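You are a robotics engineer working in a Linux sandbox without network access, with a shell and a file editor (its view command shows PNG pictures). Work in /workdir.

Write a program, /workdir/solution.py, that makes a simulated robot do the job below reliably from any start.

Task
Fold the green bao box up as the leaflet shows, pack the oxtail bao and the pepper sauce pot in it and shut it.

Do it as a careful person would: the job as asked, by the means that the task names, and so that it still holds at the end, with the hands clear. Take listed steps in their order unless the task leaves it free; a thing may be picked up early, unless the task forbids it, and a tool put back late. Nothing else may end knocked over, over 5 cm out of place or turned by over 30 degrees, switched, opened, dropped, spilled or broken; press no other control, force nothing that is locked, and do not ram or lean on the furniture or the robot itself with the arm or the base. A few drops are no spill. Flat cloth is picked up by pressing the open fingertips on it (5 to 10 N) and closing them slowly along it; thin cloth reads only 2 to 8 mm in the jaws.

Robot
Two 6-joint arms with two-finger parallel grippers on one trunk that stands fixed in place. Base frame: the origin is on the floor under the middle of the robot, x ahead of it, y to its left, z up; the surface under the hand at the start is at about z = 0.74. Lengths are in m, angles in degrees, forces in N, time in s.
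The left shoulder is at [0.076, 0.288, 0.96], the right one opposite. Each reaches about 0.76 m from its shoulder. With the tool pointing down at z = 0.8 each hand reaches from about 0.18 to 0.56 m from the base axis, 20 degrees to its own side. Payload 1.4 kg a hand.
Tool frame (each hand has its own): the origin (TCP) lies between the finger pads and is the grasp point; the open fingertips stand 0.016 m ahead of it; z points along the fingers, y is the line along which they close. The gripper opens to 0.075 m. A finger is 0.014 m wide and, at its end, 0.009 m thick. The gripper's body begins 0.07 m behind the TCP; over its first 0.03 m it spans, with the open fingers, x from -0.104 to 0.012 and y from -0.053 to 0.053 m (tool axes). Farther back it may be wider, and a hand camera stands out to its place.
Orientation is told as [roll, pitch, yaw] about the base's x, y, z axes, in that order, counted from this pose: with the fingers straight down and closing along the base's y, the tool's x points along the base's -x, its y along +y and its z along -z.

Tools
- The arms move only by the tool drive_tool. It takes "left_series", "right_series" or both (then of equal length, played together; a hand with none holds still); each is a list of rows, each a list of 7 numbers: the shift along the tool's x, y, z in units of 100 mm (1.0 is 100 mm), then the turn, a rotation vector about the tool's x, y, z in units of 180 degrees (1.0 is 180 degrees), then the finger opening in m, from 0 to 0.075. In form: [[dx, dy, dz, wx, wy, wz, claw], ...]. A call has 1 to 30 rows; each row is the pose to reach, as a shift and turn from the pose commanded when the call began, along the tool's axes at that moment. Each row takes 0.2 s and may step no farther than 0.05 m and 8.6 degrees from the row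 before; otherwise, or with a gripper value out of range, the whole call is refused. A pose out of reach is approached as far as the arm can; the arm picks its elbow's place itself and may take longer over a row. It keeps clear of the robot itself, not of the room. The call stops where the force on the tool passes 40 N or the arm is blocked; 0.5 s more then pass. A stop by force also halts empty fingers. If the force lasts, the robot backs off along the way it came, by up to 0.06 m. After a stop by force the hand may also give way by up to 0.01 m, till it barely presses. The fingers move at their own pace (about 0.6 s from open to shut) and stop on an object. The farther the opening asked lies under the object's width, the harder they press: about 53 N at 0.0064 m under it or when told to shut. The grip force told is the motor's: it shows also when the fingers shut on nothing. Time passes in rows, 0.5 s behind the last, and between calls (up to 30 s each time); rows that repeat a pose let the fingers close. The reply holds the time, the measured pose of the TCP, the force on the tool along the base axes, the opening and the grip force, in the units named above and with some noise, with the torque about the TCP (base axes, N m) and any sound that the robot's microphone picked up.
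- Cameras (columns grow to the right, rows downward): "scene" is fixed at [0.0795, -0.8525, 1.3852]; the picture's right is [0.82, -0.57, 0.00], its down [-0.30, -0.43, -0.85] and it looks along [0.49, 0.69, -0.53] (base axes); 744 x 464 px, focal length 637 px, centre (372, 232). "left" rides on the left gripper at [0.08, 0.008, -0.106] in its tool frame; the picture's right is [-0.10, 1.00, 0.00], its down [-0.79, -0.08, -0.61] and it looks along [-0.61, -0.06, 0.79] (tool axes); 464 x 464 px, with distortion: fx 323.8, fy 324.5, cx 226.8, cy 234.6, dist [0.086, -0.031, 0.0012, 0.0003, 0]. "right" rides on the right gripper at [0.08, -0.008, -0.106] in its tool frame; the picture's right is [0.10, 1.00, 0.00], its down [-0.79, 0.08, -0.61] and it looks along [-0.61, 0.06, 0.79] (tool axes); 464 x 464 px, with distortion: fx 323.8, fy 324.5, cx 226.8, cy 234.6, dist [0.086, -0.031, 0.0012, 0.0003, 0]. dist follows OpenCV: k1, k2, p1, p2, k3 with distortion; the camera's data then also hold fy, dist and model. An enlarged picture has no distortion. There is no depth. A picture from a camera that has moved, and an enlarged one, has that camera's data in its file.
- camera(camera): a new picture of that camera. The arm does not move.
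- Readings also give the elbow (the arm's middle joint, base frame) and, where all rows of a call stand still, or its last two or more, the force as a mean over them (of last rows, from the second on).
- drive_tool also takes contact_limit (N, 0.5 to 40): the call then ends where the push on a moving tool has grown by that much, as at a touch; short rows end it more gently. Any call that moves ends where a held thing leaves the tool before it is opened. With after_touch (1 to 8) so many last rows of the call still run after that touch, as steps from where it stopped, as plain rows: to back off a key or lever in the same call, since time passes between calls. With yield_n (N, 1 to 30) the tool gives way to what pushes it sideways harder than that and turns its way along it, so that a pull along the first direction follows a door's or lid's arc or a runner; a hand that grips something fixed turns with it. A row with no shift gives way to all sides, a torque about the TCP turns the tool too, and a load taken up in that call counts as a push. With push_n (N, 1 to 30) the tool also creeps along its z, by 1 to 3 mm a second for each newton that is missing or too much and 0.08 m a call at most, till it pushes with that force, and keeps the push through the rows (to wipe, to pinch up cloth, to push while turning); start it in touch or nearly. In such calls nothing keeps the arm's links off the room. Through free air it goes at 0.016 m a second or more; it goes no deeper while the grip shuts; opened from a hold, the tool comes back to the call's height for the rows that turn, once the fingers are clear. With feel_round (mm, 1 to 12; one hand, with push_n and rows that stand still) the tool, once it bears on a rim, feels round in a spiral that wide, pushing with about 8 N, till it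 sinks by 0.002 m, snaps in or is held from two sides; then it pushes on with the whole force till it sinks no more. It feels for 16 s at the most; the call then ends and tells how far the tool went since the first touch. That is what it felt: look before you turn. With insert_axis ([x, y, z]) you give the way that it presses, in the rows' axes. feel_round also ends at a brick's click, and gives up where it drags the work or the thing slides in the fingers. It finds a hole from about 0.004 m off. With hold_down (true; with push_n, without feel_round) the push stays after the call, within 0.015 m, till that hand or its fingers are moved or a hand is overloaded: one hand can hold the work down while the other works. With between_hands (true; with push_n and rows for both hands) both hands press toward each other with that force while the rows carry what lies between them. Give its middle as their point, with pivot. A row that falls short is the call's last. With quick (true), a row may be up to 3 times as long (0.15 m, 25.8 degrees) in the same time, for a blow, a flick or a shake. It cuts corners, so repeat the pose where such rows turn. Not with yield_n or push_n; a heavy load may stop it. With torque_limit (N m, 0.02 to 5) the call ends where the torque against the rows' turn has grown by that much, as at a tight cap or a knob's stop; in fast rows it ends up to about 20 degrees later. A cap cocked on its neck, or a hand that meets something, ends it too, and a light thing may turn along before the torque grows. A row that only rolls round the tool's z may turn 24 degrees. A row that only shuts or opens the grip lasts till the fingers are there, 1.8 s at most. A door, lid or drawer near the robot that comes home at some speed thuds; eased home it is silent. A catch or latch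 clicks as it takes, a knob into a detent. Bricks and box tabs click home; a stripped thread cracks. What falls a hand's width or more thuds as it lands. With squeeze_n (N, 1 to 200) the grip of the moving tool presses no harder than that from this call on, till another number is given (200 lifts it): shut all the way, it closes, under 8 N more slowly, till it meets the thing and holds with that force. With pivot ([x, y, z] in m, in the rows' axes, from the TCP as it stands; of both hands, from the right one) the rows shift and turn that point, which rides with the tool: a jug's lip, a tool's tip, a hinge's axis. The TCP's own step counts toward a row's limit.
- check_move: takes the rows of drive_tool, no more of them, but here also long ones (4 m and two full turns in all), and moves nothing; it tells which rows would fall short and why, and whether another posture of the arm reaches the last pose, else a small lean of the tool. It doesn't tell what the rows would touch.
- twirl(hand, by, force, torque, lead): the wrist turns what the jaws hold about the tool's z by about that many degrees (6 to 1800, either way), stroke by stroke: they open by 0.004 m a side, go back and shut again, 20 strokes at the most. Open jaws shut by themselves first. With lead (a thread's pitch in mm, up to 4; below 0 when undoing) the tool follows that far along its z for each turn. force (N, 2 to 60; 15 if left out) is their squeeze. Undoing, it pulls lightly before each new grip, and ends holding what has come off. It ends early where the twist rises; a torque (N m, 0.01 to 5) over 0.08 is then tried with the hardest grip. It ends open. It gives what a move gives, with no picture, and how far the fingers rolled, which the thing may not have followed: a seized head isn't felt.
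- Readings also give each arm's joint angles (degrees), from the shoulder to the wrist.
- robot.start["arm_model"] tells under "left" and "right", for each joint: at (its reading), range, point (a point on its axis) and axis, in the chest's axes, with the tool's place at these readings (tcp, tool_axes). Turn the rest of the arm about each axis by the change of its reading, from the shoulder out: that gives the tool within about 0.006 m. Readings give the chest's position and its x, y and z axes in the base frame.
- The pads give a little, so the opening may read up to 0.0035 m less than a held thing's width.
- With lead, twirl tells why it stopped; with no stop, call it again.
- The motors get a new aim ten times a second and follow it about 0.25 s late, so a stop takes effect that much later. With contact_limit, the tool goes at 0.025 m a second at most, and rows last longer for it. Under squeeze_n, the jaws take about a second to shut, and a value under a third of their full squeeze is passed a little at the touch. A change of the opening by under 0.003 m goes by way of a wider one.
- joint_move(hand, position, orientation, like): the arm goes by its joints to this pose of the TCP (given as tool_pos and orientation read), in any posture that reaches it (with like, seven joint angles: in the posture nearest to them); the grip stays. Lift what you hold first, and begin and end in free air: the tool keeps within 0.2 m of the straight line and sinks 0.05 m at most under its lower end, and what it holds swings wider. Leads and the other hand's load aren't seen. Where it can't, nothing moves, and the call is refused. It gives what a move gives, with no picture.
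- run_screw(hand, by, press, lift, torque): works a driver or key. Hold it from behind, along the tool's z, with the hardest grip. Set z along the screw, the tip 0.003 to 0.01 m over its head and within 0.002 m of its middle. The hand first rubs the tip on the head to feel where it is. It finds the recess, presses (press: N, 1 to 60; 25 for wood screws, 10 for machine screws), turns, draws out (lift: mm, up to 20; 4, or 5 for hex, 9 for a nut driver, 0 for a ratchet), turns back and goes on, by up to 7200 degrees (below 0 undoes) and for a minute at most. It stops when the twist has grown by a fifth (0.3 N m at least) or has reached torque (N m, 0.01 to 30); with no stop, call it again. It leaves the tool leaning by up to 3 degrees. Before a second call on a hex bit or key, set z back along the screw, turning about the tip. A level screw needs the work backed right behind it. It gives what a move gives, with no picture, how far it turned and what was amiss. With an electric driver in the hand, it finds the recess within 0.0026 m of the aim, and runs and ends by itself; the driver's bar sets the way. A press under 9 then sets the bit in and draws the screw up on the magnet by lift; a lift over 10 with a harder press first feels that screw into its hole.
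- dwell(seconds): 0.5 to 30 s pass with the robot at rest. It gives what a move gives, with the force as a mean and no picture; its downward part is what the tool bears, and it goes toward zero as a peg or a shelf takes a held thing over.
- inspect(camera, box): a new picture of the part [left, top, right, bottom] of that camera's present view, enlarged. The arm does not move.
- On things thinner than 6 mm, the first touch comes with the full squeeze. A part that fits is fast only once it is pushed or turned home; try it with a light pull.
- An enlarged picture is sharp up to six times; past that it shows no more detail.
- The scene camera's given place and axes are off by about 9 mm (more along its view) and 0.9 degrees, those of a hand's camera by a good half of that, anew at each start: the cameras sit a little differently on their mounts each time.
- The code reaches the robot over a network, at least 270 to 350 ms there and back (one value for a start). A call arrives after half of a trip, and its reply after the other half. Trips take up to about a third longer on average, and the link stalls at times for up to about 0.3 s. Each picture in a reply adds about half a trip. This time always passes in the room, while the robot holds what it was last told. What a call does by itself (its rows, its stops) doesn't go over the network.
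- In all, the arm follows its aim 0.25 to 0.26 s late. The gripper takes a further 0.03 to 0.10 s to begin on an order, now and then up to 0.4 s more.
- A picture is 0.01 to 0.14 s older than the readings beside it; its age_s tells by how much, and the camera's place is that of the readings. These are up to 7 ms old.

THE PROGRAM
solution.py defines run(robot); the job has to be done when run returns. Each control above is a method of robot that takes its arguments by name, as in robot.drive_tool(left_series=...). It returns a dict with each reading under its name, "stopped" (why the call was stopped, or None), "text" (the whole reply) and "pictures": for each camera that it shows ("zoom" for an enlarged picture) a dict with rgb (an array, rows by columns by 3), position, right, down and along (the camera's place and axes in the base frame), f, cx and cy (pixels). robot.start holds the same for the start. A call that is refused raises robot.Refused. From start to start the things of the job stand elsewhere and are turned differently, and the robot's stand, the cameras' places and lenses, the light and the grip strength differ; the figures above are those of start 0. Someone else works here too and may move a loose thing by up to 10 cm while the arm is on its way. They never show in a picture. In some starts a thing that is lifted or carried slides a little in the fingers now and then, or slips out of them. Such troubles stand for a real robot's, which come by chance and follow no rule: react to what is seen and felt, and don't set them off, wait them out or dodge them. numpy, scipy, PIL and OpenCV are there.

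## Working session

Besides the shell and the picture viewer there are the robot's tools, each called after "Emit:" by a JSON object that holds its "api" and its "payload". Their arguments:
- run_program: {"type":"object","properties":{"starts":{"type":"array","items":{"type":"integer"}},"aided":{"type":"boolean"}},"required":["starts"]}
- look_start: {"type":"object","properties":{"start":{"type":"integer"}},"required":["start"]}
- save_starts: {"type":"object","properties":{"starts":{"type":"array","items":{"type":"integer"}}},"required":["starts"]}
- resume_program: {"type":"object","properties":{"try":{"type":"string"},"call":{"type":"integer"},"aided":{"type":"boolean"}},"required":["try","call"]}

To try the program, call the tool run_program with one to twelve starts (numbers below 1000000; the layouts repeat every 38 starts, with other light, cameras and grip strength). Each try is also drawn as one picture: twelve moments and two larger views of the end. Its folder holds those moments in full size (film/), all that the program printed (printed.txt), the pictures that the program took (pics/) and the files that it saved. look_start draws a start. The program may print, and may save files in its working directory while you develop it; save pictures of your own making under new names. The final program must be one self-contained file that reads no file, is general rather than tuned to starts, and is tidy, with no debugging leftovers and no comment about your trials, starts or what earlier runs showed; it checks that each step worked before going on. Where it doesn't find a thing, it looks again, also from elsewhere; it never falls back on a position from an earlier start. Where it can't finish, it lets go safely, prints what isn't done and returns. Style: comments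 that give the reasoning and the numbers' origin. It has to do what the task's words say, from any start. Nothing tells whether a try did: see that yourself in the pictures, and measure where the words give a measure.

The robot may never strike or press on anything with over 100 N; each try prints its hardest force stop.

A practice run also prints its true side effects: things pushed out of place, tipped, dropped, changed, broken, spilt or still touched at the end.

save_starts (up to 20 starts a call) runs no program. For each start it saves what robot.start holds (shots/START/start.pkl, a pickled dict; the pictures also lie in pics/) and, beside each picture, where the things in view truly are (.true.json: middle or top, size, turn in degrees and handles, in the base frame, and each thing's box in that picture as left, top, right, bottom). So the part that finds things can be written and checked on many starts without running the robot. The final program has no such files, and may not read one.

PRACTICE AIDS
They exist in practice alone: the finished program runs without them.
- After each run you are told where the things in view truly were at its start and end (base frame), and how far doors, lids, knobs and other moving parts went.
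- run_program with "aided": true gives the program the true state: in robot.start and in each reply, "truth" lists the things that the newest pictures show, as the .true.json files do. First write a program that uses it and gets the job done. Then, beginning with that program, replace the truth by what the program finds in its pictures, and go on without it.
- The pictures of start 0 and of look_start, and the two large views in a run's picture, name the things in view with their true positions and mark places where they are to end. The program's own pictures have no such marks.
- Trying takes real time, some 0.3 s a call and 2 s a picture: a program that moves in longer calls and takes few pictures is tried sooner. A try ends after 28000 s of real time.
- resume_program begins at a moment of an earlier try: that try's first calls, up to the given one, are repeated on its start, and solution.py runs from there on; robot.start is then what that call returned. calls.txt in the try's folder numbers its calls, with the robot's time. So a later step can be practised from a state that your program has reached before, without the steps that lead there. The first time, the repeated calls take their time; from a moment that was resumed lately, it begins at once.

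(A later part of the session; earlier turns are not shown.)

```bash
cd /workdir; cat src/base.py src/model.py src/arm.py
```

```text
import numpy as np
import cv2
from scipy.spatial.transform import Rotation

TABLE = 0.74
DOWN = np.diag([-1.0, 1.0, -1.0])


def rot(vec):
    """Rotation matrix of a rotation vector in radians."""
    return cv2.Rodrigues(np.asarray(vec, float).reshape(3, 1))[0]


def rotvec(R):
    return Rotation.from_matrix(R).as_rotvec()


def rx(deg):
    return rot([np.radians(deg), 0, 0])


def ry(deg):
    return rot([0, np.radians(deg), 0])


def rz(deg):
    return rot([0, 0, np.radians(deg)])


def pose(R=None, p=(0, 0, 0)):
    T = np.eye(4)
    if R is not None:
        T[:3, :3] = R
    T[:3, 3] = p
    return T


def inv(T):
    return pose(T[:3, :3].T, -T[:3, :3].T @ T[:3, 3])


def apply(T, P):
    return np.asarray(P, float) @ T[:3, :3].T + T[:3, 3]


def about(point, vec):
    """The motion that turns by a rotation vector about an axis through a point."""
    R = rot(vec)
    return pose(R, np.asarray(point) - R @ point)


def blend(A, B, s):
    R = rot(s * rotvec(B[:3, :3] @ A[:3, :3].T)) @ A[:3, :3]
    return pose(R, (1 - s) * A[:3, 3] + s * B[:3, 3])


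def gap(A, B):
    """Distance (m) and angle (degrees) between two poses."""
    return (np.linalg.norm(A[:3, 3] - B[:3, 3]),
            np.degrees(np.linalg.norm(rotvec(A[:3, :3] @ B[:3, :3].T))))


def unit(v):
    v = np.asarray(v, float)
    return v / np.linalg.norm(v)


def read_pose(reply, side):
    R = Rotation.from_euler("xyz", reply[side + "_orientation"], degrees=True).as_matrix()
    return pose(R @ DOWN, reply[side + "_tool_pos"])
# The blank, in mm, in the box's frame: origin in the middle of the floor, x toward the lid,
# y to the left, z up from the card's mid-plane. Measured on a rectified picture of the blank.
CARD = 0.0016


def blank_panels():
    """name -> (parent, a point of the crease, the axis that folds it up, outline)."""
    def whole(half):
        return half + [(x, -y) for x, y in reversed(half)]

    notch = [(-111.3, 0.1), (-112.8, 5.5), (-116.8, 9.5), (-122.3, 11)]
    panels = {
        "floor": (None, (0, 0), (0, 1), whole([(-56, 90.7), (56, 90.7)])),
        "front": ("floor", (-56, 0), (0, 1), whole(notch + [(-122.3, 88.6), (-56, 88.6)])),
        "back": ("floor", (56, 0), (0, -1), whole([(56, 88.6), (122.9, 88.6)])),
        "lid": ("back", (122.9, 0), (0, -1), whole([(122.9, 82.5), (232.4, 82.5)])),
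        "tuck": ("lid", (232.4, 0), (0, -1), whole(
            [(232.4, 78.2), (271.8, 78.2), (280.2, 76.6), (287.3, 71.8), (292.1, 64.7), (293.8, 56.3)])),
    }
    ear = [(58.5, 88.6), (58.5, 136), (62.5, 139.8), (105.3, 139.8), (119.3, 115), (121, 88.6)]
    wing = [(125, 82.5), (126.2, 91.5), (129.8, 101.5), (136.2, 111.3), (145.2, 121), (156.8, 130.9),
            (170.5, 140.8), (206.3, 140.8), (227.5, 82.5)]
    for side, s in (("left", 1), ("right", -1)):
        for name, parent, y, outline in (
                ("front ear", "front", 88.6, [(-x, y) for x, y in ear]),
                ("back ear", "back", 88.6, ear),
                ("outer", "floor", 90.7, [(-56.6, 90.7), (-56.6, 157.7), (56.6, 157.7), (56.6, 90.7)]),
                ("top", side + " outer", 157.7, [(-53.5, 157.7), (-53.4, 162.5), (53.4, 162.5), (53.5, 157.7)]),
                ("inner", side + " top", 162.5, [(-53.4, 162.5), (-50.6, 227.4), (50.6, 227.4), (53.4, 162.5)]),
                ("wing", "lid", 82.5, wing)):
            panels[side + " " + name] = (parent, (0, s * y), (s, 0), [(x, s * y) for x, y in outline])
    return {n: (parent, np.r_[p, 0] / 1000, np.r_[a, 0.0], np.array(o, float) / 1000)
            for n, (parent, p, a, o) in panels.items()}


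PANELS = blank_panels()
NAMES = list(PANELS)


def panel_frames(folds):
    """Where each panel's flat coordinates go, in the box's frame, at these crease angles."""
    frames = {}
    for name, (parent, point, axis, _) in PANELS.items():
        frames[name] = np.eye(4) if parent is None else (
            frames[parent] @ about(point, axis * np.radians(folds.get(name, 0.0))))
    return frames


def inside(outline, P):
    """Which of the points P lie within a polygon."""
    a, b = outline[:, None], np.roll(outline, -1, 0)[:, None]
    dy = np.where(b[..., 1] == a[..., 1], 1e-12, b[..., 1] - a[..., 1])
    crossing = a[..., 0] + (P[:, 1] - a[..., 1]) / dy * (b[..., 0] - a[..., 0])
    return (((a[..., 1] > P[:, 1]) != (b[..., 1] > P[:, 1])) & (P[:, 0] < crossing)).sum(0) % 2 == 1


def rim_samples(step=0.004):
    """Points along all panel edges: panel number, point and outward normal, flat."""
    index, points, normals = [], [], []
    for i, name in enumerate(NAMES):
        outline = PANELS[name][3]
        turn = np.sign(cv2.contourArea(outline.astype(np.float32), True))
        for a, b in zip(outline, np.roll(outline, -1, 0)):
            length = np.linalg.norm(b - a)
            n = int(round(length / step))
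            for k in range(n):
                index.append(i)
                points.append(np.r_[a + (b - a) * (k + 0.5) / n, 0])
                normals.append(np.array([b[1] - a[1], a[0] - b[0], 0]) * turn / length)
    return np.array(index), np.array(points), np.array(normals)


RIM_PANEL, RIM_POINT, RIM_NORMAL = rim_samples()


def first_hit(frames, eye, P):
    """Along the rays from eye through P: share of the way to the first panel, and its number."""
    nearest, which = np.full(len(P), np.inf), np.full(len(P), -1)
    for i, name in enumerate(NAMES):
        back = inv(frames[name])
        e, Q = apply(back, eye), apply(back, P)
        t = e[2] / np.where(np.abs(e[2] - Q[:, 2]) < 1e-9, 1e-9, e[2] - Q[:, 2])
        hit = (t > 0) & (t < nearest) & inside(PANELS[name][3], (e + t[:, None] * (Q - e))[:, :2])
        nearest[hit], which[hit] = t[hit], i
    return nearest, which


class View:
    """A picture with its camera's data. Pixel centres lie at whole numbers."""

    def __init__(self, picture):
        self.rgb = np.ascontiguousarray(picture["rgb"])
        R = Rotation.from_matrix(np.array([picture[k] for k in ("right", "down", "along")]).T)
        self.told = pose(R.as_matrix(), picture["position"])
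        self.f = np.array([picture["f"], picture.get("fy", picture["f"])])
        self.centre = np.array([picture["cx"], picture["cy"]]) - 0.5
        self.dist = np.array(picture.get("dist", np.zeros(5)), float)
        image = self.rgb.astype(np.float32)
        self.light = image.mean(2)
        self.green = image[..., 1] - 0.5 * (image[..., 0] + image[..., 2])
        self.blocked = np.zeros(self.light.shape, np.float32)

    def pixels(self, P):
        """Pixels of points in the camera's axes."""
        z = np.maximum(P[..., 2], 1e-3)
        x, y = np.clip(P[..., 0] / z, -1.2, 1.2), np.clip(P[..., 1] / z, -1.2, 1.2)
        k1, k2, p1, p2, k3 = self.dist
        r2 = x * x + y * y
        k = 1 + r2 * (k1 + r2 * (k2 + r2 * k3))
        return np.stack([x * k + 2 * p1 * x * y + p2 * (r2 + 2 * x * x),
                         y * k + p1 * (r2 + 2 * y * y) + 2 * p2 * x * y], -1) * self.f + self.centre

    def rays(self, uv):
        """Directions, in the camera's axes and with z = 1, that these pixels look along."""
        uv = np.asarray(uv, float)
        P = np.concatenate([(uv - self.centre) / self.f, np.ones(uv.shape[:-1] + (1,))], -1)
        for _ in range(6 if self.dist.any() else 0):
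            P[..., :2] += (uv - self.pixels(P)) / self.f
        return P

    def sample(self, image, uv, outside=np.nan):
        uv = uv.astype(np.float32)
        return cv2.remap(image, uv[..., 0], uv[..., 1], cv2.INTER_LINEAR,
                         borderMode=cv2.BORDER_CONSTANT, borderValue=outside)
SIDES = ("left", "right")
TIP = 0.016          # the fingertips lie this far ahead of the TCP
OPEN = 0.075
STIFFNESS = np.array([80, 80, 80, 12, 12, 10.0])     # N m per radian, from pressing on the table


class Failure(Exception):
    """A step could not be done; the text says which."""


class Aim:
    """A true tool pose, with the opening and a force that the tool's point `at` is to exert there."""

    def __init__(self, target, grip=None, push=(0, 0, 0), at=(0, 0, TIP)):
        self.target, self.grip, self.push, self.at = target, grip, np.array(push, float), at


class Arm:
    """One arm: its kinematics, and how its true pose differs from the pose that it reads."""

    def __init__(self, start, side):
        model = start["arm_model"][side]
        self.side = side
        self.used = [i for i, (low, high) in enumerate(model["range"]) if high > low]
        chest = pose(np.array(start["chest axes"], float).T, start["chest position"])
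        self.zero = np.radians(model["at"])[self.used]
        self.limits = np.radians(model["range"])[self.used]
        self.points = apply(chest, np.array(model["point"])[self.used])
        self.axes = np.array([unit(chest[:3, :3] @ model["axis"][i]) for i in self.used])
        axes = Rotation.from_matrix(np.array(model["tool_axes"], float).T).as_matrix()
        self.tool = chest @ pose(axes, model["tcp"])
        self.told_mount = inv(read_pose(start, side)) @ View(start["pictures"][side]).told
        self.mount = self.told_mount
        self.error = np.zeros((3, 6))      # per joint: offset, give under load, play
        self.trim = np.zeros(3)            # what friction and weight leave between command and reading
        self.update(start)
        self.command = self.read
        self.grip = min(self.width, OPEN)

    def update(self, reply):
        self.read = read_pose(reply, self.side)
        self.q = np.radians(reply[self.side + "_joint angles"])[self.used]
        self.width = reply[self.side + "_grip_width"]
        self.force = np.array(reply.get(self.side + "_mean force", reply[self.side + "_force"]))

    def forward(self, q):
        """The tool's pose, and each joint's point and axis, at joint angles q."""
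        R, t = np.eye(3), np.zeros(3)
        points, axes = np.empty((6, 3)), np.empty((6, 3))
        for j, (p, a, angle) in enumerate(zip(self.points, self.axes, q - self.zero)):
            points[j], axes[j] = R @ p + t, R @ a
            R = R @ rot(a * angle)
            t = points[j] - R @ p
        return pose(R, t) @ self.tool, points, axes

    def inverse(self, target, q):
        q = np.array(q, float)
        for _ in range(40):
            T, points, axes = self.forward(q)
            miss = np.r_[target[:3, 3] - T[:3, 3], rotvec(target[:3, :3] @ T[:3, :3].T)]
            if np.abs(miss).max() < 1e-4:
                break
            J = np.vstack([np.cross(axes, T[:3, 3] - points).T, axes.T])
            step = np.linalg.solve(J.T @ J + 1e-5 * np.eye(6), J.T @ miss)
            q += step * min(1.0, 0.4 / np.abs(step).max())
        return q

    def margin(self, target):
        """How many degrees the tightest joint has left at this pose; below 0 it is out of reach."""
        q = self.inverse(target, self.zero)
        if gap(self.forward(q)[0], target)[0] > 0.001:
            return -90.0
        return np.degrees(min((q - self.limits[:, 0]).min(), (self.limits[:, 1] - q).min()))

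    def loads(self, q):
        """What each kind of joint error scales with: 1, gravity's torque, and its sign."""
        T, p, axes = self.forward(q)
        middles = np.array([p[1], (p[1] + p[2]) / 2, (p[2] + p[3]) / 2, (p[3] + p[4]) / 2, p[5],
                            apply(T, [-0.04, 0, -0.09])])
        weights = np.outer([0, 1.4, 1.0, 0.45, 0.4, 0.7], [0, 0, -9.81])     # rough link masses
        torque = np.array([np.cross(middles[j:] - p[j], weights[j:]).sum(0) @ axes[j] for j in range(6)])
        return np.array([np.ones(6), torque / 5, np.tanh(torque / 0.1)])

    def correction(self, q):
        """The motion that takes the pose as read to the true pose."""
        return self.forward(q + (self.error * self.loads(q)).sum(0))[0] @ inv(self.forward(q)[0])

    @property
    def pose(self):
        return self.correction(self.q) @ self.read

    @property
    def camera(self):
        return self.pose @ self.mount

    def commands(self, aims):
        """The (pose, opening) to command for each aim: the soft joints need a lead to push."""
        q, grip, result = self.q, self.grip, []
        for aim in aims:
            command = inv(self.correction(q)) @ aim.target
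            for _ in range(2):
                q = self.inverse(command, q)
                command = inv(self.correction(q)) @ aim.target
            T, points, axes = self.forward(q)
            lead = np.cross(axes, apply(T, aim.at) - points) @ aim.push / STIFFNESS
            command = self.forward(q + lead)[0] @ inv(T) @ command
            grip = grip if aim.grip is None else aim.grip
            result.append((pose(command[:3, :3], command[:3, 3] + self.trim), grip))
        return result


class Rig:
    """Both arms, moved by true poses in the base frame."""

    def __init__(self, robot):
        self.robot = robot
        self.arms = {side: Arm(robot.start, side) for side in SIDES}
        self.left, self.right = self.arms["left"], self.arms["right"]
        self.heard = ""

    def note(self, reply):
        self.reply = reply
        for arm in self.arms.values():
            arm.update(reply)

    def play(self, paths, step=0.03, turn=8.0, hold=0, **options):
        """Run {arm: [(commanded pose, opening), ...]}; the arms pass their waypoints together."""
        rows = {arm: [] for arm in paths}
        last = {arm: (arm.command, arm.grip) for arm in paths}
        for k in range(max(map(len, paths.values()))):
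            aims = {arm: path[min(k, len(path) - 1)] for arm, path in paths.items()}
            spans = [np.array(gap(last[arm][0], aims[arm][0])) / [step, turn] for arm in paths]
            count = max(1, int(np.ceil(np.max(spans) - 1e-6)))
            for arm in paths:
                (A, a), (B, b) = last[arm], aims[arm]
                rows[arm] += [(blend(A, B, s), a + s * (b - a)) for s in np.arange(1, count + 1) / count]
            last = aims
        for arm in paths:
            rows[arm] += [last[arm]] * hold
        for first in range(0, len(rows[arm]), 30):
            series = {}
            for arm in paths:
                shifts = [(inv(arm.command) @ T, grip) for T, grip in rows[arm][first:first + 30]]
                series[arm.side + "_series"] = [
                    np.r_[D[:3, 3] * 10, rotvec(D[:3, :3]) / np.pi, np.clip(grip, 0, OPEN)].tolist()
                    for D, grip in shifts]
            reply = self.robot.drive_tool(**series, **options)
            self.note(reply)
            for arm in paths:
                arm.command, arm.grip = rows[arm][first:first + 30][-1]
                if reply["stopped"] or "short" in reply["text"]:
                    arm.command = arm.read
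            if reply["stopped"]:
                return False
        return True

    def move(self, paths, **options):
        """Like play, with a true pose or an Aim, or a list of them, for each arm."""
        commanded = {}
        for arm, path in paths.items():
            path = path if isinstance(path, list) else [path]
            commanded[arm] = arm.commands([p if isinstance(p, Aim) else Aim(p) for p in path])
        return self.play(commanded, **options)

    def settle(self, paths, **options):
        """Move through free air, then take up what the soft joints left short."""
        self.move(paths, hold=1, **options)
        for arm in paths:
            arm.trim = np.clip(arm.command[:3, 3] - arm.read[:3, 3], -0.015, 0.015)

    def look(self, camera):
        return View(self.robot.camera(camera=camera)["pictures"][camera])
```

```bash
cd /workdir; cat src/calib.py src/dev.py src/fold.py src/f2.py src/f1.py; cat build.py tile.py offline.py
```

```text
def find_tip(light, guess):
    """The pixel of a fingertip's end, in a picture in which the finger is the darkest thing."""
    x0, y0 = np.round(guess).astype(int) - 36
    patch = cv2.resize(light[y0:y0 + 72, x0:x0 + 72], None, fx=4, fy=4, interpolation=cv2.INTER_CUBIC)
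    level = 0.5 * (np.percentile(patch, 4) + np.percentile(patch[:100], 20))
    labels = cv2.connectedComponents((patch < level).astype(np.uint8))[1]
    foot = labels[-1][labels[-1] > 0]
    if not len(foot):
        return None
    rows, cols = np.nonzero(labels == np.bincount(foot).argmax())
    top = rows.min()
    if top == 0:
        return None
    return np.array([x0 + (cols[np.abs(rows - top - 10) <= 4].mean() + 0.5) / 4, y0 + top / 4]) - 0.5


def hand(tip, yaw=0.0, pitch=0.0, roll=0.0, at=(0, 0, TIP)):
    """The tool pose that puts the tool's point `at` on `tip`."""
    R = rz(yaw) @ ry(pitch) @ rx(roll) @ DOWN
    return pose(R, np.asarray(tip, float) - R @ at)


def calibrate(rig, box, shots):
    """Fit joint errors, camera mounts and the blank's place to the camera poses that the blank shows."""
    data = {}
    for arm in rig.arms.values():
        own = [s for s in shots if s["arm"] is arm]
        view, width = own[0]["view"], own[0]["width"]
        ends = np.array([[0.006, s * (width / 2 + 0.001), 0.0142] for s in (-1, 1)])
        light = np.median([s["view"].light for s in own], 0).astype(np.float32)
        tips = [find_tip(light, guess) for guess in view.pixels(apply(inv(arm.told_mount), ends))]
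        data[arm] = own, view, ends, np.array(tips), [(arm.loads(s["q"]), inv(arm.forward(s["q"])[0]) @ s["read"]) for s in own]
    spread = np.r_[[0.005] * 3, [0.01] * 3, np.radians([0.7, 0.7, 0.7, 2, 1, 2]),
                   np.radians([1e-3, 0.3, 1, 1, 1, 1e-3]), np.radians([1e-3, 0.3, 0.1, 0.25, 0.25, 0.25])]
    spread = np.r_[0.02, 0.02, 0.05, spread, spread]

    def unpack(x):
        for arm, own in zip(data, x[3:].reshape(2, -1)):
            arm.mount = arm.told_mount @ pose(rot(own[3:6]), own[:3])
            arm.error = own[6:].reshape(3, 6)
        return pose(rot([0, 0, x[2]]) @ box[:3, :3], box[:3, 3] + [x[0], x[1], 0])

    def misses(x):
        place, result = unpack(x), [x / spread]
        for arm, (own, view, ends, tips, known) in data.items():
            result.append((view.pixels(apply(inv(arm.mount), ends)) - tips).ravel() / 0.4)
            for shot, (loads, tool) in zip(own, known):
                T = arm.forward(shot["q"] + (arm.error * loads).sum(0))[0] @ tool
                seen = place @ shot["camera"] @ inv(arm.mount)
                result += [(seen[:3, 3] - T[:3, 3]) / 0.0007, rotvec(seen[:3, :3] @ T[:3, :3].T) / 0.003]
        return np.concatenate(result)

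    fit = least_squares(misses, np.zeros(len(spread)), x_scale=spread, loss="soft_l1", f_scale=2, max_nfev=12)
    L('calib', fit.cost, fit.nfev, np.round(fit.x[:3], 4))
    for arm in data: L(arm.side, np.round(arm.mount[:3, 3] * 1000, 1), np.round(np.degrees(arm.error), 2))
    L('rms', np.sqrt(np.mean(fit.fun[len(spread):] ** 2)), 'max', np.abs(fit.fun[len(spread):]).max())
    return unpack(fit.x)


def survey(rig, box):
    shots = []
    for arm, s in ((rig.left, 1), (rig.right, -1)):
        other = rig.right if arm is rig.left else rig.left
        rig.move({other: Aim(hand([0.27, -s * 0.4, 0.92]), OPEN)}, step=0.045)
        for x, y, h, yaw, pitch, roll in (
                (0.0, 0.10, 0.12, 0, 0, -15), (0.0, 0.06, 0.11, -50, 0, 0), (0.02, 0.07, 0.09, -90, -15, 10),
                (0.06, 0.05, 0.10, -90, -20, -25), (0.0, 0.0, 0.10, -40, -15, -25), (0.0, 0.02, 0.10, 0, -25, 0),
                (0.04, 0.02, 0.12, 0, -5, -40), (0.0, 0.10, 0.10, 45, 0, 0), (0.06, 0.10, 0.08, 0, 10, -20)):
            T = hand(box[:3, 3] + [x - 0.03, s * y, h], s * yaw, pitch, s * roll)
            if arm.margin(T) < 4:
                L('skip', arm.side, x, y, yaw, pitch, roll)
                continue
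            rig.move({arm: Aim(T, OPEN)}, step=0.045, hold=2)
            view = rig.look(arm.side)
            camera, count = fit_flat(view, inv(box) @ arm.camera)
            L(arm.side, count)
            shots.append(dict(arm=arm, view=view, camera=camera, q=arm.q, read=arm.read, width=arm.width))
    return calibrate(rig, box, shots)
import pickle, time, os
_LOG = open('log.txt', 'w')
def L(*a):
    print(*[np.round(x, 4).tolist() if isinstance(x, np.ndarray) else round(float(x), 4) if isinstance(x, (float, np.floating)) else x for x in a], file=_LOG, flush=True)
def truth(r):
    return {t['name'].replace('green bao box', '').strip(): t for t in r.get('truth', [])}
def angles(r):
    return ' '.join('%s=%.0f' % (''.join(w[0] for w in n.split()), t['now']) for n, t in sorted(truth(r).items()) if 'now' in t and abs(t['now']) > 0.9)
def true_box(r):
    b = truth(r)['']
    return pose(rz(b['yaw'] + 90), b['centre'][:2] + [TABLE + CARD / 2])
_STD = set(['stopped', 'text', 'time', 'chest position', 'chest axes', 'truth', 'pictures'] + [s + k for s in ('left', 'right') for k in ('_tool_pos', '_orientation', '_force', '_mean force', '_wrist_torque', '_grip_width', '_finger_force', '_joint angles', '_elbow', " joints allow a turn about the tool's z of")])
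class Spy:
    """counts calls, logs unusual reply keys"""
    def __init__(self, robot):
        self.r = robot; self.start = robot.start; self.Refused = robot.Refused; self.n = 0; self.last = robot.start
    def __getattr__(self, name):
        def call(**kw):
            r = getattr(self.r, name)(**kw); self.n += 1; self.last = r
            extra = {k: v for k, v in r.items() if k not in _STD}
            if name in ('drive_tool', 'dwell', 'joint_move') and (extra or r['stopped']): L('   #%d' % self.n, name, r['stopped'], extra)
            return r
        return call
def save(rig, name, **extra):
    extra['gauge'] = getattr(rig, 'gauge', np.eye(4))
    if hasattr(rig, 'scene'): extra['scene'] = (dict(f=rig.scene[0].f, centre=rig.scene[0].centre, dist=rig.scene[0].dist), rig.scene[1])
    pickle.dump(dict(arms={s: a.__dict__ for s, a in rig.arms.items()}, n=rig.robot.n, **extra), open(name + '.pkl', 'wb'))
    L('== saved', name, 'at call', rig.robot.n)
def load(robot, path):
    d = pickle.load(open('/workdir/runs/' + path + '.pkl', 'rb'))
    rig = Rig.__new__(Rig); rig.robot = Spy(robot); rig.robot.n = d['n']; rig.heard = ''
    rig.arms = {}
    for s in SIDES:
        a = Arm.__new__(Arm); a.trim = np.zeros(3); a.__dict__.update(d['arms'][s]); rig.arms[s] = a
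        old = a.read; a.update(robot.start); g = gap(old, a.read); L('resume', s, 'off by', np.round(g, 4))
        if g[0] > 0.003: a.command = a.read @ inv(old) @ a.command
    rig.left, rig.right = rig.arms['left'], rig.arms['right']; rig.reply = robot.start
    rig.gauge = d.get('gauge', np.eye(4))
    if 'scene' in d:
        v = View.__new__(View); v.__dict__.update(d['scene'][0]); rig.scene = (v, d['scene'][1])
    return rig, d
def snap(rig, name, point=None, size=0.2, cam='scene'):
    if point is None: im = rig.robot.camera(camera=cam)['pictures'][cam]['rgb']
    else:
        v = rig.scene if cam == 'scene' else None
        c = apply(inv(v[1]), point); uv = v[0].pixels(c); h = size / c[2] * v[0].f[0] / 2
        im = rig.robot.inspect(camera=cam, box=[float(max(uv[0] - h * 1.6, 0)), float(max(uv[1] - h, 0)), float(min(uv[0] + h * 1.6, 744)), float(min(uv[1] + h, 464))])['pictures']['zoom']['rgb']
    cv2.imwrite('s_%03d_%s.png' % (rig.robot.n, name), im[..., ::-1])
def status(rig, box, tag, arms=None):
    out = []
    for a in arms or rig.arms.values():
        out += [a.side[0], np.round(apply(inv(box) @ a.pose, [0, 0, TIP]) * 1000, 1), 'F', np.round(box[:3, :3].T @ a.force, 1), 'w', round(a.width * 1000, 1)]
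    kdata(rig); t = truth(rig.robot.last); b = t.get('')
    L('#%d' % rig.robot.n, tag, *out, angles(rig.robot.last), (b['centre'], b['yaw'], b['tilt']) if b else '')
KD = []
def kdata(rig):
    for a in rig.arms.values():
        r = rig.reply; T, p, ax = a.forward(a.q)
        J = np.vstack([np.cross(ax, T[:3, 3] - p).T, ax.T])
        tau = J.T @ np.r_[a.force, r[a.side + '_wrist_torque']]
        dq = a.inverse(a.command, a.q) - a.inverse(a.read, a.q)
        KD.append((a.side, dq, tau))
    pickle.dump(KD, open('kd.pkl', 'wb'))

_REF = {'': ('centre', (0, 0)), 'front wall': ('pivot', (-56, 0)), 'back wall': ('pivot', (56, 0)), 'left outer wall': ('pivot', (0, 90.7)), 'right outer wall': ('pivot', (0, -90.7))}
def true_box(r):
    t = truth(r); A = np.array([p for n, (k, p) in _REF.items() if n in t]) / 1000; B = np.array([t[n][k][:2] for n, (k, p) in _REF.items() if n in t])
    if len(A) < 3: return pose(rz(t['']['yaw'] + 90), t['']['centre'][:2] + [TABLE + CARD / 2])
    a, b = A - A.mean(0), B - B.mean(0); R = rz(np.degrees(np.arctan2((a[:, 0] * b[:, 1] - a[:, 1] * b[:, 0]).sum(), (a * b).sum())))
    return pose(R, np.r_[B.mean(0) - R[:2, :2] @ A.mean(0), TABLE + CARD / 2])
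def st(rig, tag, *arms):
    r = rig.robot.last; b = true_box(r); box = rig.gauge @ b; out = []
    for a in arms: out += [a.side[0], np.round(apply(inv(box) @ a.pose, [0, 0, TIP]) * 1000).astype(int), 'F', np.round(box[:3, :3].T @ a.force).astype(int), 'w', round(a.width * 1000, 1), rig.reply[a.side + '_finger_force']]
    L('#%d' % rig.robot.n, tag, *out, angles(r), 'box', np.round(b[:2, 3] * 1000).astype(int), round(np.degrees(np.arctan2(b[1, 0], b[0, 0])), 1), *(['TILT', truth(r)['']['tilt']] if truth(r)['']['tilt'] else []))
def tbox(rig): return rig.gauge @ true_box(rig.robot.last)
def zoom(rig, name, dz=0.05, size=0.3): snap(rig, name, true_box(rig.robot.last)[:3, 3] + [0.02, 0, dz], size)
THICK = 0.009        # a fingertip's thickness
HALF = 0.007         # and half its width


def pinch(rig, arm, crease, s, length, angle, lean=0.0, roll=20, shut=0.006, keep=False):
    """Raise a flap with one hand. `crease` is a frame on its crease; the flap lies toward s * y."""
    back = min(OPEN + THICK - length * np.cos(np.radians(angle)) - 0.006, 0.026)

    def aim(rho, width, z=CARD / 2, force=0.0, grip=None, share=0.0):
        at = np.array([HALF * bool(lean), -s * (width / 2 + THICK), TIP])
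        R = rx(s * rho) @ ry(lean) @ DOWN
        return Aim(crease @ pose(R, [0, -s * back, z] - R @ at), grip, (0, 0, -force),
                   at + [0, s * share * (width + THICK), 0])

    touch = back - THICK + length * np.cos(np.radians(angle))
    L('margins', arm.margin(aim(0, OPEN).target), arm.margin(aim(roll, touch).target), arm.margin(aim(roll, 0).target))
    rig.settle({arm: [aim(-1, OPEN, 0.02 + length * np.sin(np.radians(angle)), grip=OPEN), aim(-1, OPEN, 0.008)]}, squeeze_n=200)
    rig.move({arm: aim(-1.5, OPEN, -0.004)}, step=0.005, hold=1)
    rig.move({arm: aim(-1.5, OPEN, force=12, share=0.15)}, step=0.005, hold=1); st(rig, 'down', arm)
    rig.move({arm: aim(-1.5, touch, force=12, share=0.15, grip=touch - 0.006)}, hold=3, squeeze_n=8); st(rig, 'caught', arm)
    w = arm.width
    rig.move({arm: [aim(a, w - 0.006 * a / 20, force=12, grip=w - 0.004 - 0.008 * a / 20) for a in np.linspace(0, roll, 6)[1:]]}); st(rig, 'rolled', arm)
    w = arm.width
    rig.move({arm: [aim(roll, x, force=12, grip=x) for x in np.linspace(w, shut, 9)[1:]]}, hold=2); st(rig, 'shut', arm)
    rig.move({arm: [aim(roll, x, force=6, grip=x) for x in np.linspace(arm.width, OPEN, 5)[1:]]}, hold=1, squeeze_n=200)
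    rig.move({arm: [aim(roll, OPEN, 0.006), aim(roll / 2, OPEN, 0.07)]}); st(rig, 'left', arm)
def run(robot):
    rig, d = load(robot, '023_start0/cal'); Lh, Rh = rig.left, rig.right
    rig.robot.camera(camera='scene'); st(rig, 'begin')
    for k in range(3):
        a = truth(rig.robot.last)['right back ear']['now']
        if a > 45: break
        pinch(rig, Rh, tbox(rig) @ pose(None, (0.084, -0.0886, 0)), -1, 0.0512, a, lean=-12)
    zoom(rig, 'ear'); save(rig, 'ear')
def run(robot):
    rig = Rig(Spy(robot)); Lh, Rh = rig.left, rig.right; rig.gauge = np.eye(4)
    v = View(robot.start['pictures']['scene']); rig.scene = (v, v.told)
    box = survey(rig, true_box(robot.start))
    rig.robot.camera(camera='scene'); rig.gauge = box @ inv(true_box(rig.robot.last))
    goal = pose(None, (0.34, 0, box[2, 3]))
    f = lambda B, z, N=0: Aim(B @ hand([0, -0.03, z], 0, 0, 0), OPEN, (0, 0, -N))
    rig.move({Rh: f(box, 0.08)}); rig.settle({Rh: f(box, 0.012)}); rig.move({Rh: f(box, -0.003)}, step=0.005, hold=1); rig.move({Rh: f(box, 0.001, 8)}, hold=1); st(rig, 'down', Rh)
    rig.move({Rh: [f(blend(box, goal, s), 0.001, 8) for s in np.linspace(0, 1, 6)]}, step=0.01, hold=1); st(rig, 'dragged', Rh)
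    rig.move({Rh: f(goal, 0.08)}); st(rig, 'up', Rh)
    box = survey(rig, tbox(rig))
    rig.robot.camera(camera='scene'); rig.gauge = box @ inv(true_box(rig.robot.last)); L(rig.gauge)
    rig.move({Lh: hand([0.3, 0.25, 0.9], 0, 0, -20), Rh: hand([0.3, -0.25, 0.9], 0, 0, 20)}, hold=2)
    rig.robot.camera(camera='scene'); st(rig, 'ready', Lh, Rh)
    save(rig, 'cal')
import sys
src=''.join(open(f'/workdir/src/{n}.py').read()+'\n\n' for n in sys.argv[1:])
open('/workdir/solution.py','w').write(src.rstrip()+'\n')
compile(src,'solution.py','exec')
import sys,pickle,glob
from PIL import Image, ImageDraw
# tile.py cols height files...
cols=int(sys.argv[1]); h=int(sys.argv[2]); fs=sys.argv[3:]
ims=[Image.open(f).convert('RGB') for f in fs]
ims=[i.resize((round(i.width*h/i.height),h),Image.LANCZOS) for i in ims]
rows=[list(zip(ims,fs))[k:k+cols] for k in range(0,len(ims),cols)]
W=Image.new('RGB',(max(sum(i.width for i,_ in r) for r in rows),h*len(rows)))
d=ImageDraw.Draw(W)
for k,r in enumerate(rows):
    x=0
    for i,f in r: W.paste(i,(x,k*h)); d.text((x+3,k*h+2),f.split('/')[-1][:-4],fill=(255,255,0)); x+=i.width
W.save('/workdir/v/a.png')
import pickle, numpy as np
def load_src(*names):
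    g = {}
    exec(''.join(open(f'/workdir/src/{n}.py').read() + '\n' for n in names), g)
    return g
```

View /workdir/start0/pics/000_scene.png

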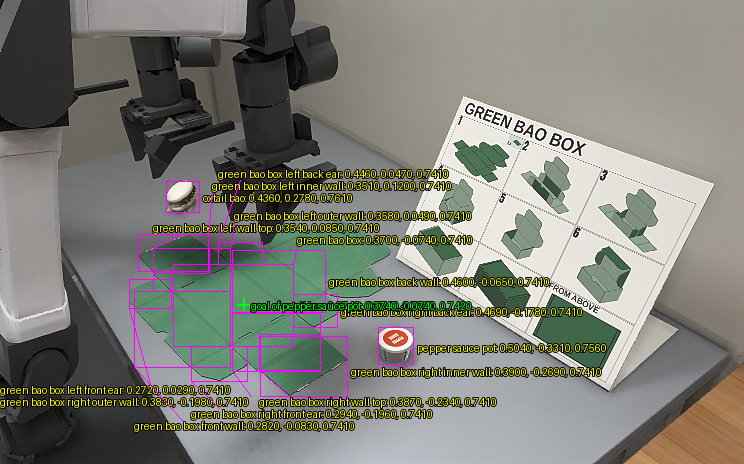

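```bash
cd /workdir; cat body.py; cat src/vision0.py; cat shots/0/pics/*scene.true.json | head -c 5000; ls runs; ls v pics
```

```text
"""offline collision model + drawing"""
from offline import *
globals().update(load_src('base','model','vision0','arm','calib'))
from scipy.spatial import ConvexHull
np.set_printoptions(precision=3,suppress=True,linewidth=200)
START = pickle.load(open('/workdir/shots/0/start.pkl','rb'))
ARMS = {s: Arm(START, s) for s in SIDES}
def boxv(x0,x1,y0,y1,z0,z1): return np.array([[x,y,z] for x in (x0,x1) for y in (y0,y1) for z in (z0,z1)])
def cyl(a,b,r,n=10):
    a,b=np.array(a,float),np.array(b,float); d=unit(b-a); u=unit(np.cross(d,[.3,.5,.8])); v=np.cross(d,u)
    t=np.arange(n)*2*np.pi/n; c=r*(np.outer(np.cos(t),u)+np.outer(np.sin(t),v))
    return np.r_[a+c,b+c]
def hand_parts(side,w):
    P={}
    for s in (1,-1):
        P['finger%+d'%s]=np.array([[x,s*(w/2+y),0.016] for x in (-.007,.007) for y in (0,.009)]+[[x,s*(w/2+y),-0.058] for x in (-.074,.007) for y in (0,.022)])
    h=max(0.042,w/2+0.022)
    P['body']=boxv(-.100,.012,-h,h,-.09,-.058)
    P['motor']=cyl((-.044,0,-.09),(-.044,0,-.2),.031)
    cy=0.008 if side=='left' else -0.008
    P['camera']=boxv(.066,.102,cy-.014,cy+.014,-.128,-.092)
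    P['stalk']=cyl((-.02,0,-.12),(.08,cy,-.112),.006,4)
    return P
def arm_parts(arm,q):
    T,p,ax=arm.forward(q); P={}
    c=apply(T,[-.044,0,0]); z=T[:3,2]; foot=c+z*((p[4]-c)@z); out=unit(p[4]-foot)
    P['j6']=cyl(foot+out*.03,foot+out*.088,.031)
    P['j5']=cyl(p[3]-ax[3]*.037,p[3]+ax[3]*.037,.033)
    P['link']=cyl(p[3],foot+out*.04,.028)
    f=unit(p[3]-p[2]); up=np.cross(f,ax[2]); up*=np.sign(up@(p[2]-p[1]))
    P['fore']=cyl(p[2]+up*.05+f*.02,p[3],.036)
    P['elbow']=cyl(p[2]-ax[2]*.045,p[2]+ax[2]*.045,.04)
    P['upper']=cyl(p[1],p[2],.036)
    return P
def all_parts(side,T,w,q=None):
    a=ARMS[side]; q=a.inverse(T,a.zero) if q is None else q
    P={n:apply(T,v) for n,v in hand_parts(side,w).items()}; P.update(arm_parts(a,q)); return P
def draw_parts(im,P,proj,col):
    for v in P.values():
        cv2.polylines(im,[cv2.convexHull(np.round(proj(v)).astype(np.int32))],True,col,1,cv2.LINE_AA)
if __name__=='__main__':
    ims=[]
    for k in (0,12,3):
        st=pickle.load(open(f'shots/{k}/start.pkl','rb')); v=View(st['pictures']['scene']); im=cv2.resize(v.rgb[...,::-1],None,fx=2,fy=2,interpolation=cv2.INTER_CUBIC)
        im=np.clip(255*(im/255.)**.6,0,255).astype(np.uint8)
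        for s in SIDES:
            a=Arm(st,s); P={n:apply(a.read,x) for n,x in hand_parts(s,a.width).items()}; P.update(arm_parts(a,a.q))
            draw_parts(im,P,lambda X:v.pixels(apply(inv(v.told),X))*2+.5,(0,0,255) if s=='right' else (255,0,0))
        ims.append(im[:620,:900] if k!=3 else im[300:920,300:1200])
    cv2.imwrite('v/a.png',np.hstack(ims[::2]))
from scipy.optimize import least_squares
FLAT = panel_frames({})
_out = first_hit(FLAT, np.array([0, 0, 1.0]), RIM_POINT + RIM_NORMAL * 0.004)[1] < 0
P0 = RIM_POINT[_out] + [0, 0, CARD / 2]; N0 = RIM_NORMAL[_out]; T0 = np.cross([0, 0, 1], N0)
def fit_flat(v, C, reaches=(45, 25, 12, 6, 3, 3)):
    C0 = C.copy(); x = np.zeros(6)
    dark = ((v.light < 90) & (v.green < 0.12 * v.light + 4)).astype(np.uint8)
    dark = cv2.morphologyEx(dark, cv2.MORPH_OPEN, np.ones((3, 3)))
    v.blocked = cv2.dilate(dark, np.ones((7, 7))).astype(np.float32)
    cam = lambda x: C0 @ pose(rot(x[3:]), x[:3])
    for reach in reaches:
        W = inv(cam(x)); uv = v.pixels(apply(W, P0)); t = v.pixels(apply(W, P0 + T0 * 1e-3)) - uv; o = v.pixels(apply(W, P0 + N0 * 1e-3)) - uv
        n = np.c_[t[:, 1], -t[:, 0]]; n /= np.linalg.norm(n, axis=1)[:, None] + 1e-9; n *= np.sign((n * o).sum(1))[:, None]
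        s = np.arange(-reach - 2, reach + 2.01, 0.5)
        line = uv[:, None] + n[:, None] * s[None, :, None]
        g = v.sample(v.green, line); b = v.sample(v.blocked, line, 1.0)
        d = g[:, :-4] - g[:, 4:]; d[np.isnan(d) | (b[:, 2:-2] > 0)] = 0; s = s[2:-2]
        k = np.argmax(d * (1 - 0.4 * (s / reach) ** 2), 1); k = np.clip(k, 2, len(s) - 3); i = np.arange(len(k))
        w = np.maximum(d[i[:, None], k[:, None] + np.arange(-2, 3)] - 0.6 * d[i, k][:, None], 0) + 1e-9
        off = (w * s[k[:, None] + np.arange(-2, 3)]).sum(1) / w.sum(1)
        ok = d[i, k] > 8
        tgt = (uv * n).sum(1) + off
        f = lambda x: np.r_[((v.pixels(apply(inv(cam(x)), P0[ok])) * n[ok]).sum(1) - tgt[ok]), x[:3] / 0.01 * reach * 0.2, x[3:] / 0.06 * reach * 0.2]
        r = least_squares(f, x, loss='cauchy', f_scale=max(0.5, reach / 6), x_scale=[.01] * 3 + [.05] * 3); x = r.x
    return cam(x), int((np.abs(r.fun[:-6]) < 1).sum())
{"time_s": 0.0, "things": [{"name": "green bao box", "centre": [0.37, -0.074, 0.741], "size": [0.181, 0.112, 0.002], "yaw": -84.0, "tilt": 0, "foot_top_z": [0.74, 0.742], "box": [173, 264, 293, 346]}, {"name": "oxtail bao", "centre": [0.436, 0.278, 0.761], "size": [0.081, 0.053, 0.042], "yaw": 51.0, "tilt": 0, "foot_top_z": [0.74, 0.782], "box": [166, 181, 199, 212]}, {"name": "green bao box inside", "top": [0.374, -0.074, 0.742], "size": [0.142, 0.086], "yaw": -84.0}, {"name": "pepper sauce pot", "centre": [0.504, -0.331, 0.756], "size": [0.05, 0.05, 0.033], "yaw": -177.0, "tilt": 0, "foot_top_z": [0.74, 0.773], "box": [378, 327, 413, 364]}, {"name": "green bao box left wall top", "centre": [0.354, 0.085, 0.741], "moves": "turns", "axis": [0.99, 0.1, 0.0], "pivot": [0.354, 0.083, 0.741], "now": 0.0, "shut_open": [90.0, 0.0], "box": [153, 248, 209,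 273]}, {"name": "green bao box left outer wall", "centre": [0.358, 0.049, 0.741], "moves": "turns", "axis": [0.99, 0.1, 0.0], "pivot": [0.361, 0.016, 0.741], "now": -0.0, "shut_open": [90.0, 0.0], "box": [153, 248, 230, 291]}, {"name": "green bao box left inner wall", "centre": [0.351, 0.12, 0.741], "handles": [[0.348, 0.145, 0.741]], "moves": "turns", "axis": [0.99, 0.1, 0.0], "pivot": [0.354, 0.087, 0.741], "now": 0.0, "shut_open": [90.0, 0.0], "box": [138, 234, 208, 271]}, {"name": "green bao box left front ear", "centre": [0.272, 0.029, 0.741], "handles": [[0.273, 0.049, 0.741]], "moves": "turns", "axis": [0.99, 0.1, 0.0], "pivot": [0.272, 0.004, 0.741], "now": -0.0, "shut_open": [90.0, 0.0], "box": [129, 279, 171, 308]}, {"name": "green bao box left back ear", "centre": [0.446, 0.047, 0.741], "handles": [[0.441, 0.066, 0.741]], "moves": "turns", "axis": [0.99, 0.1, 0.0], "pivot": [0.451, 0.023, 0.741], "now": 0.0, "shut_open": [90.0, 0.0], "box": [218, 242, 262, 264]}, {"name": "green bao box right wall top", "centre": [0.387, -0.234, 0.741], "moves": "turns", "axis": [-0.99, -0.1, 0.0], "pivot": [0.386, -0.231, 0.741], "now": 0.0, "shut_open": [90.0, 0.0], "box": [259, 334, 320, 370]}, {"name": "green bao box right inner wall", "centre": [0.39, -0.269, 0.741], "handles": [[0.393, -0.294, 0.741]], "moves": "turns", "axis": [-0.99, -0.1, 0.0], "pivot": [0.387, -0.236, 0.741], "now": 0.0, "shut_open": [90.0, 0.0], "box": [260, 336, 347, 396]}, {"name": "green bao box right outer wall", "centre": [0.383, -0.198, 0.741], "moves": "turns", "axis": [-0.99, -0.1, 0.0], "pivot": [0.38, -0.165, 0.741], "now": -0.0, "shut_open": [90.0, 0.0], "box": [232, 313, 320, 371]}, {"name": "green bao box right front ear", "centre": [0.294, -0.196, 0.741], "handles": [[0.3, -0.215, 0.741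]], "moves": "turns", "axis": [-0.99, -0.1, 0.0], "pivot": [0.29, -0.171, 0.741], "now": -0.0, "shut_open": [90.0, 0.0], "box": [191, 346, 247, 381]}, {"name": "green bao box front wall", "centre": [0.282, -0.083, 0.741], "moves": "turns", "axis": [-0.1, 0.99, 0.0], "pivot": [0.315, -0.08, 0.741], "now": 0.0, "shut_open": [90.0, 0.0], "box": [134, 291, 230, 367]}, {"name": "green bao box right back ear", "centre": [0.469, -0.178, 0.741], "handles": [[0.467, -0.198, 0.741]], "moves": "turns", "axis": [-0.99, -0.1, 0.0], "pivot": [0.469, -0.153, 0.741], "now": 0.0, "shut_open": [90.0, 0.0], "box": [293, 294, 337, 327]}, {"name": "green bao box back wall", "centre": [0.46, -0.065, 0.741], "moves": "turns", "axis": [0.1, -0.99, 0.0], "pivot": [0.426, -0.069, 0.741], "now": -0.0, "shut_open": [90.0, 0.0], "box": [232, 250, 325, 312]}]}002_start0
004_start0
005_start13
006_start13
006_start4
007_start0
008_start0
009_start0
010_start0
011_start0
012_start0
013_start0
014_start0
015_start0
016_start0
017_start0
018_start0
019_start0
020_start0
021_start0
022_start0
023_start0
024_start0
pics:

v:
a.png
all.png
leaf.png
rect0.png
```

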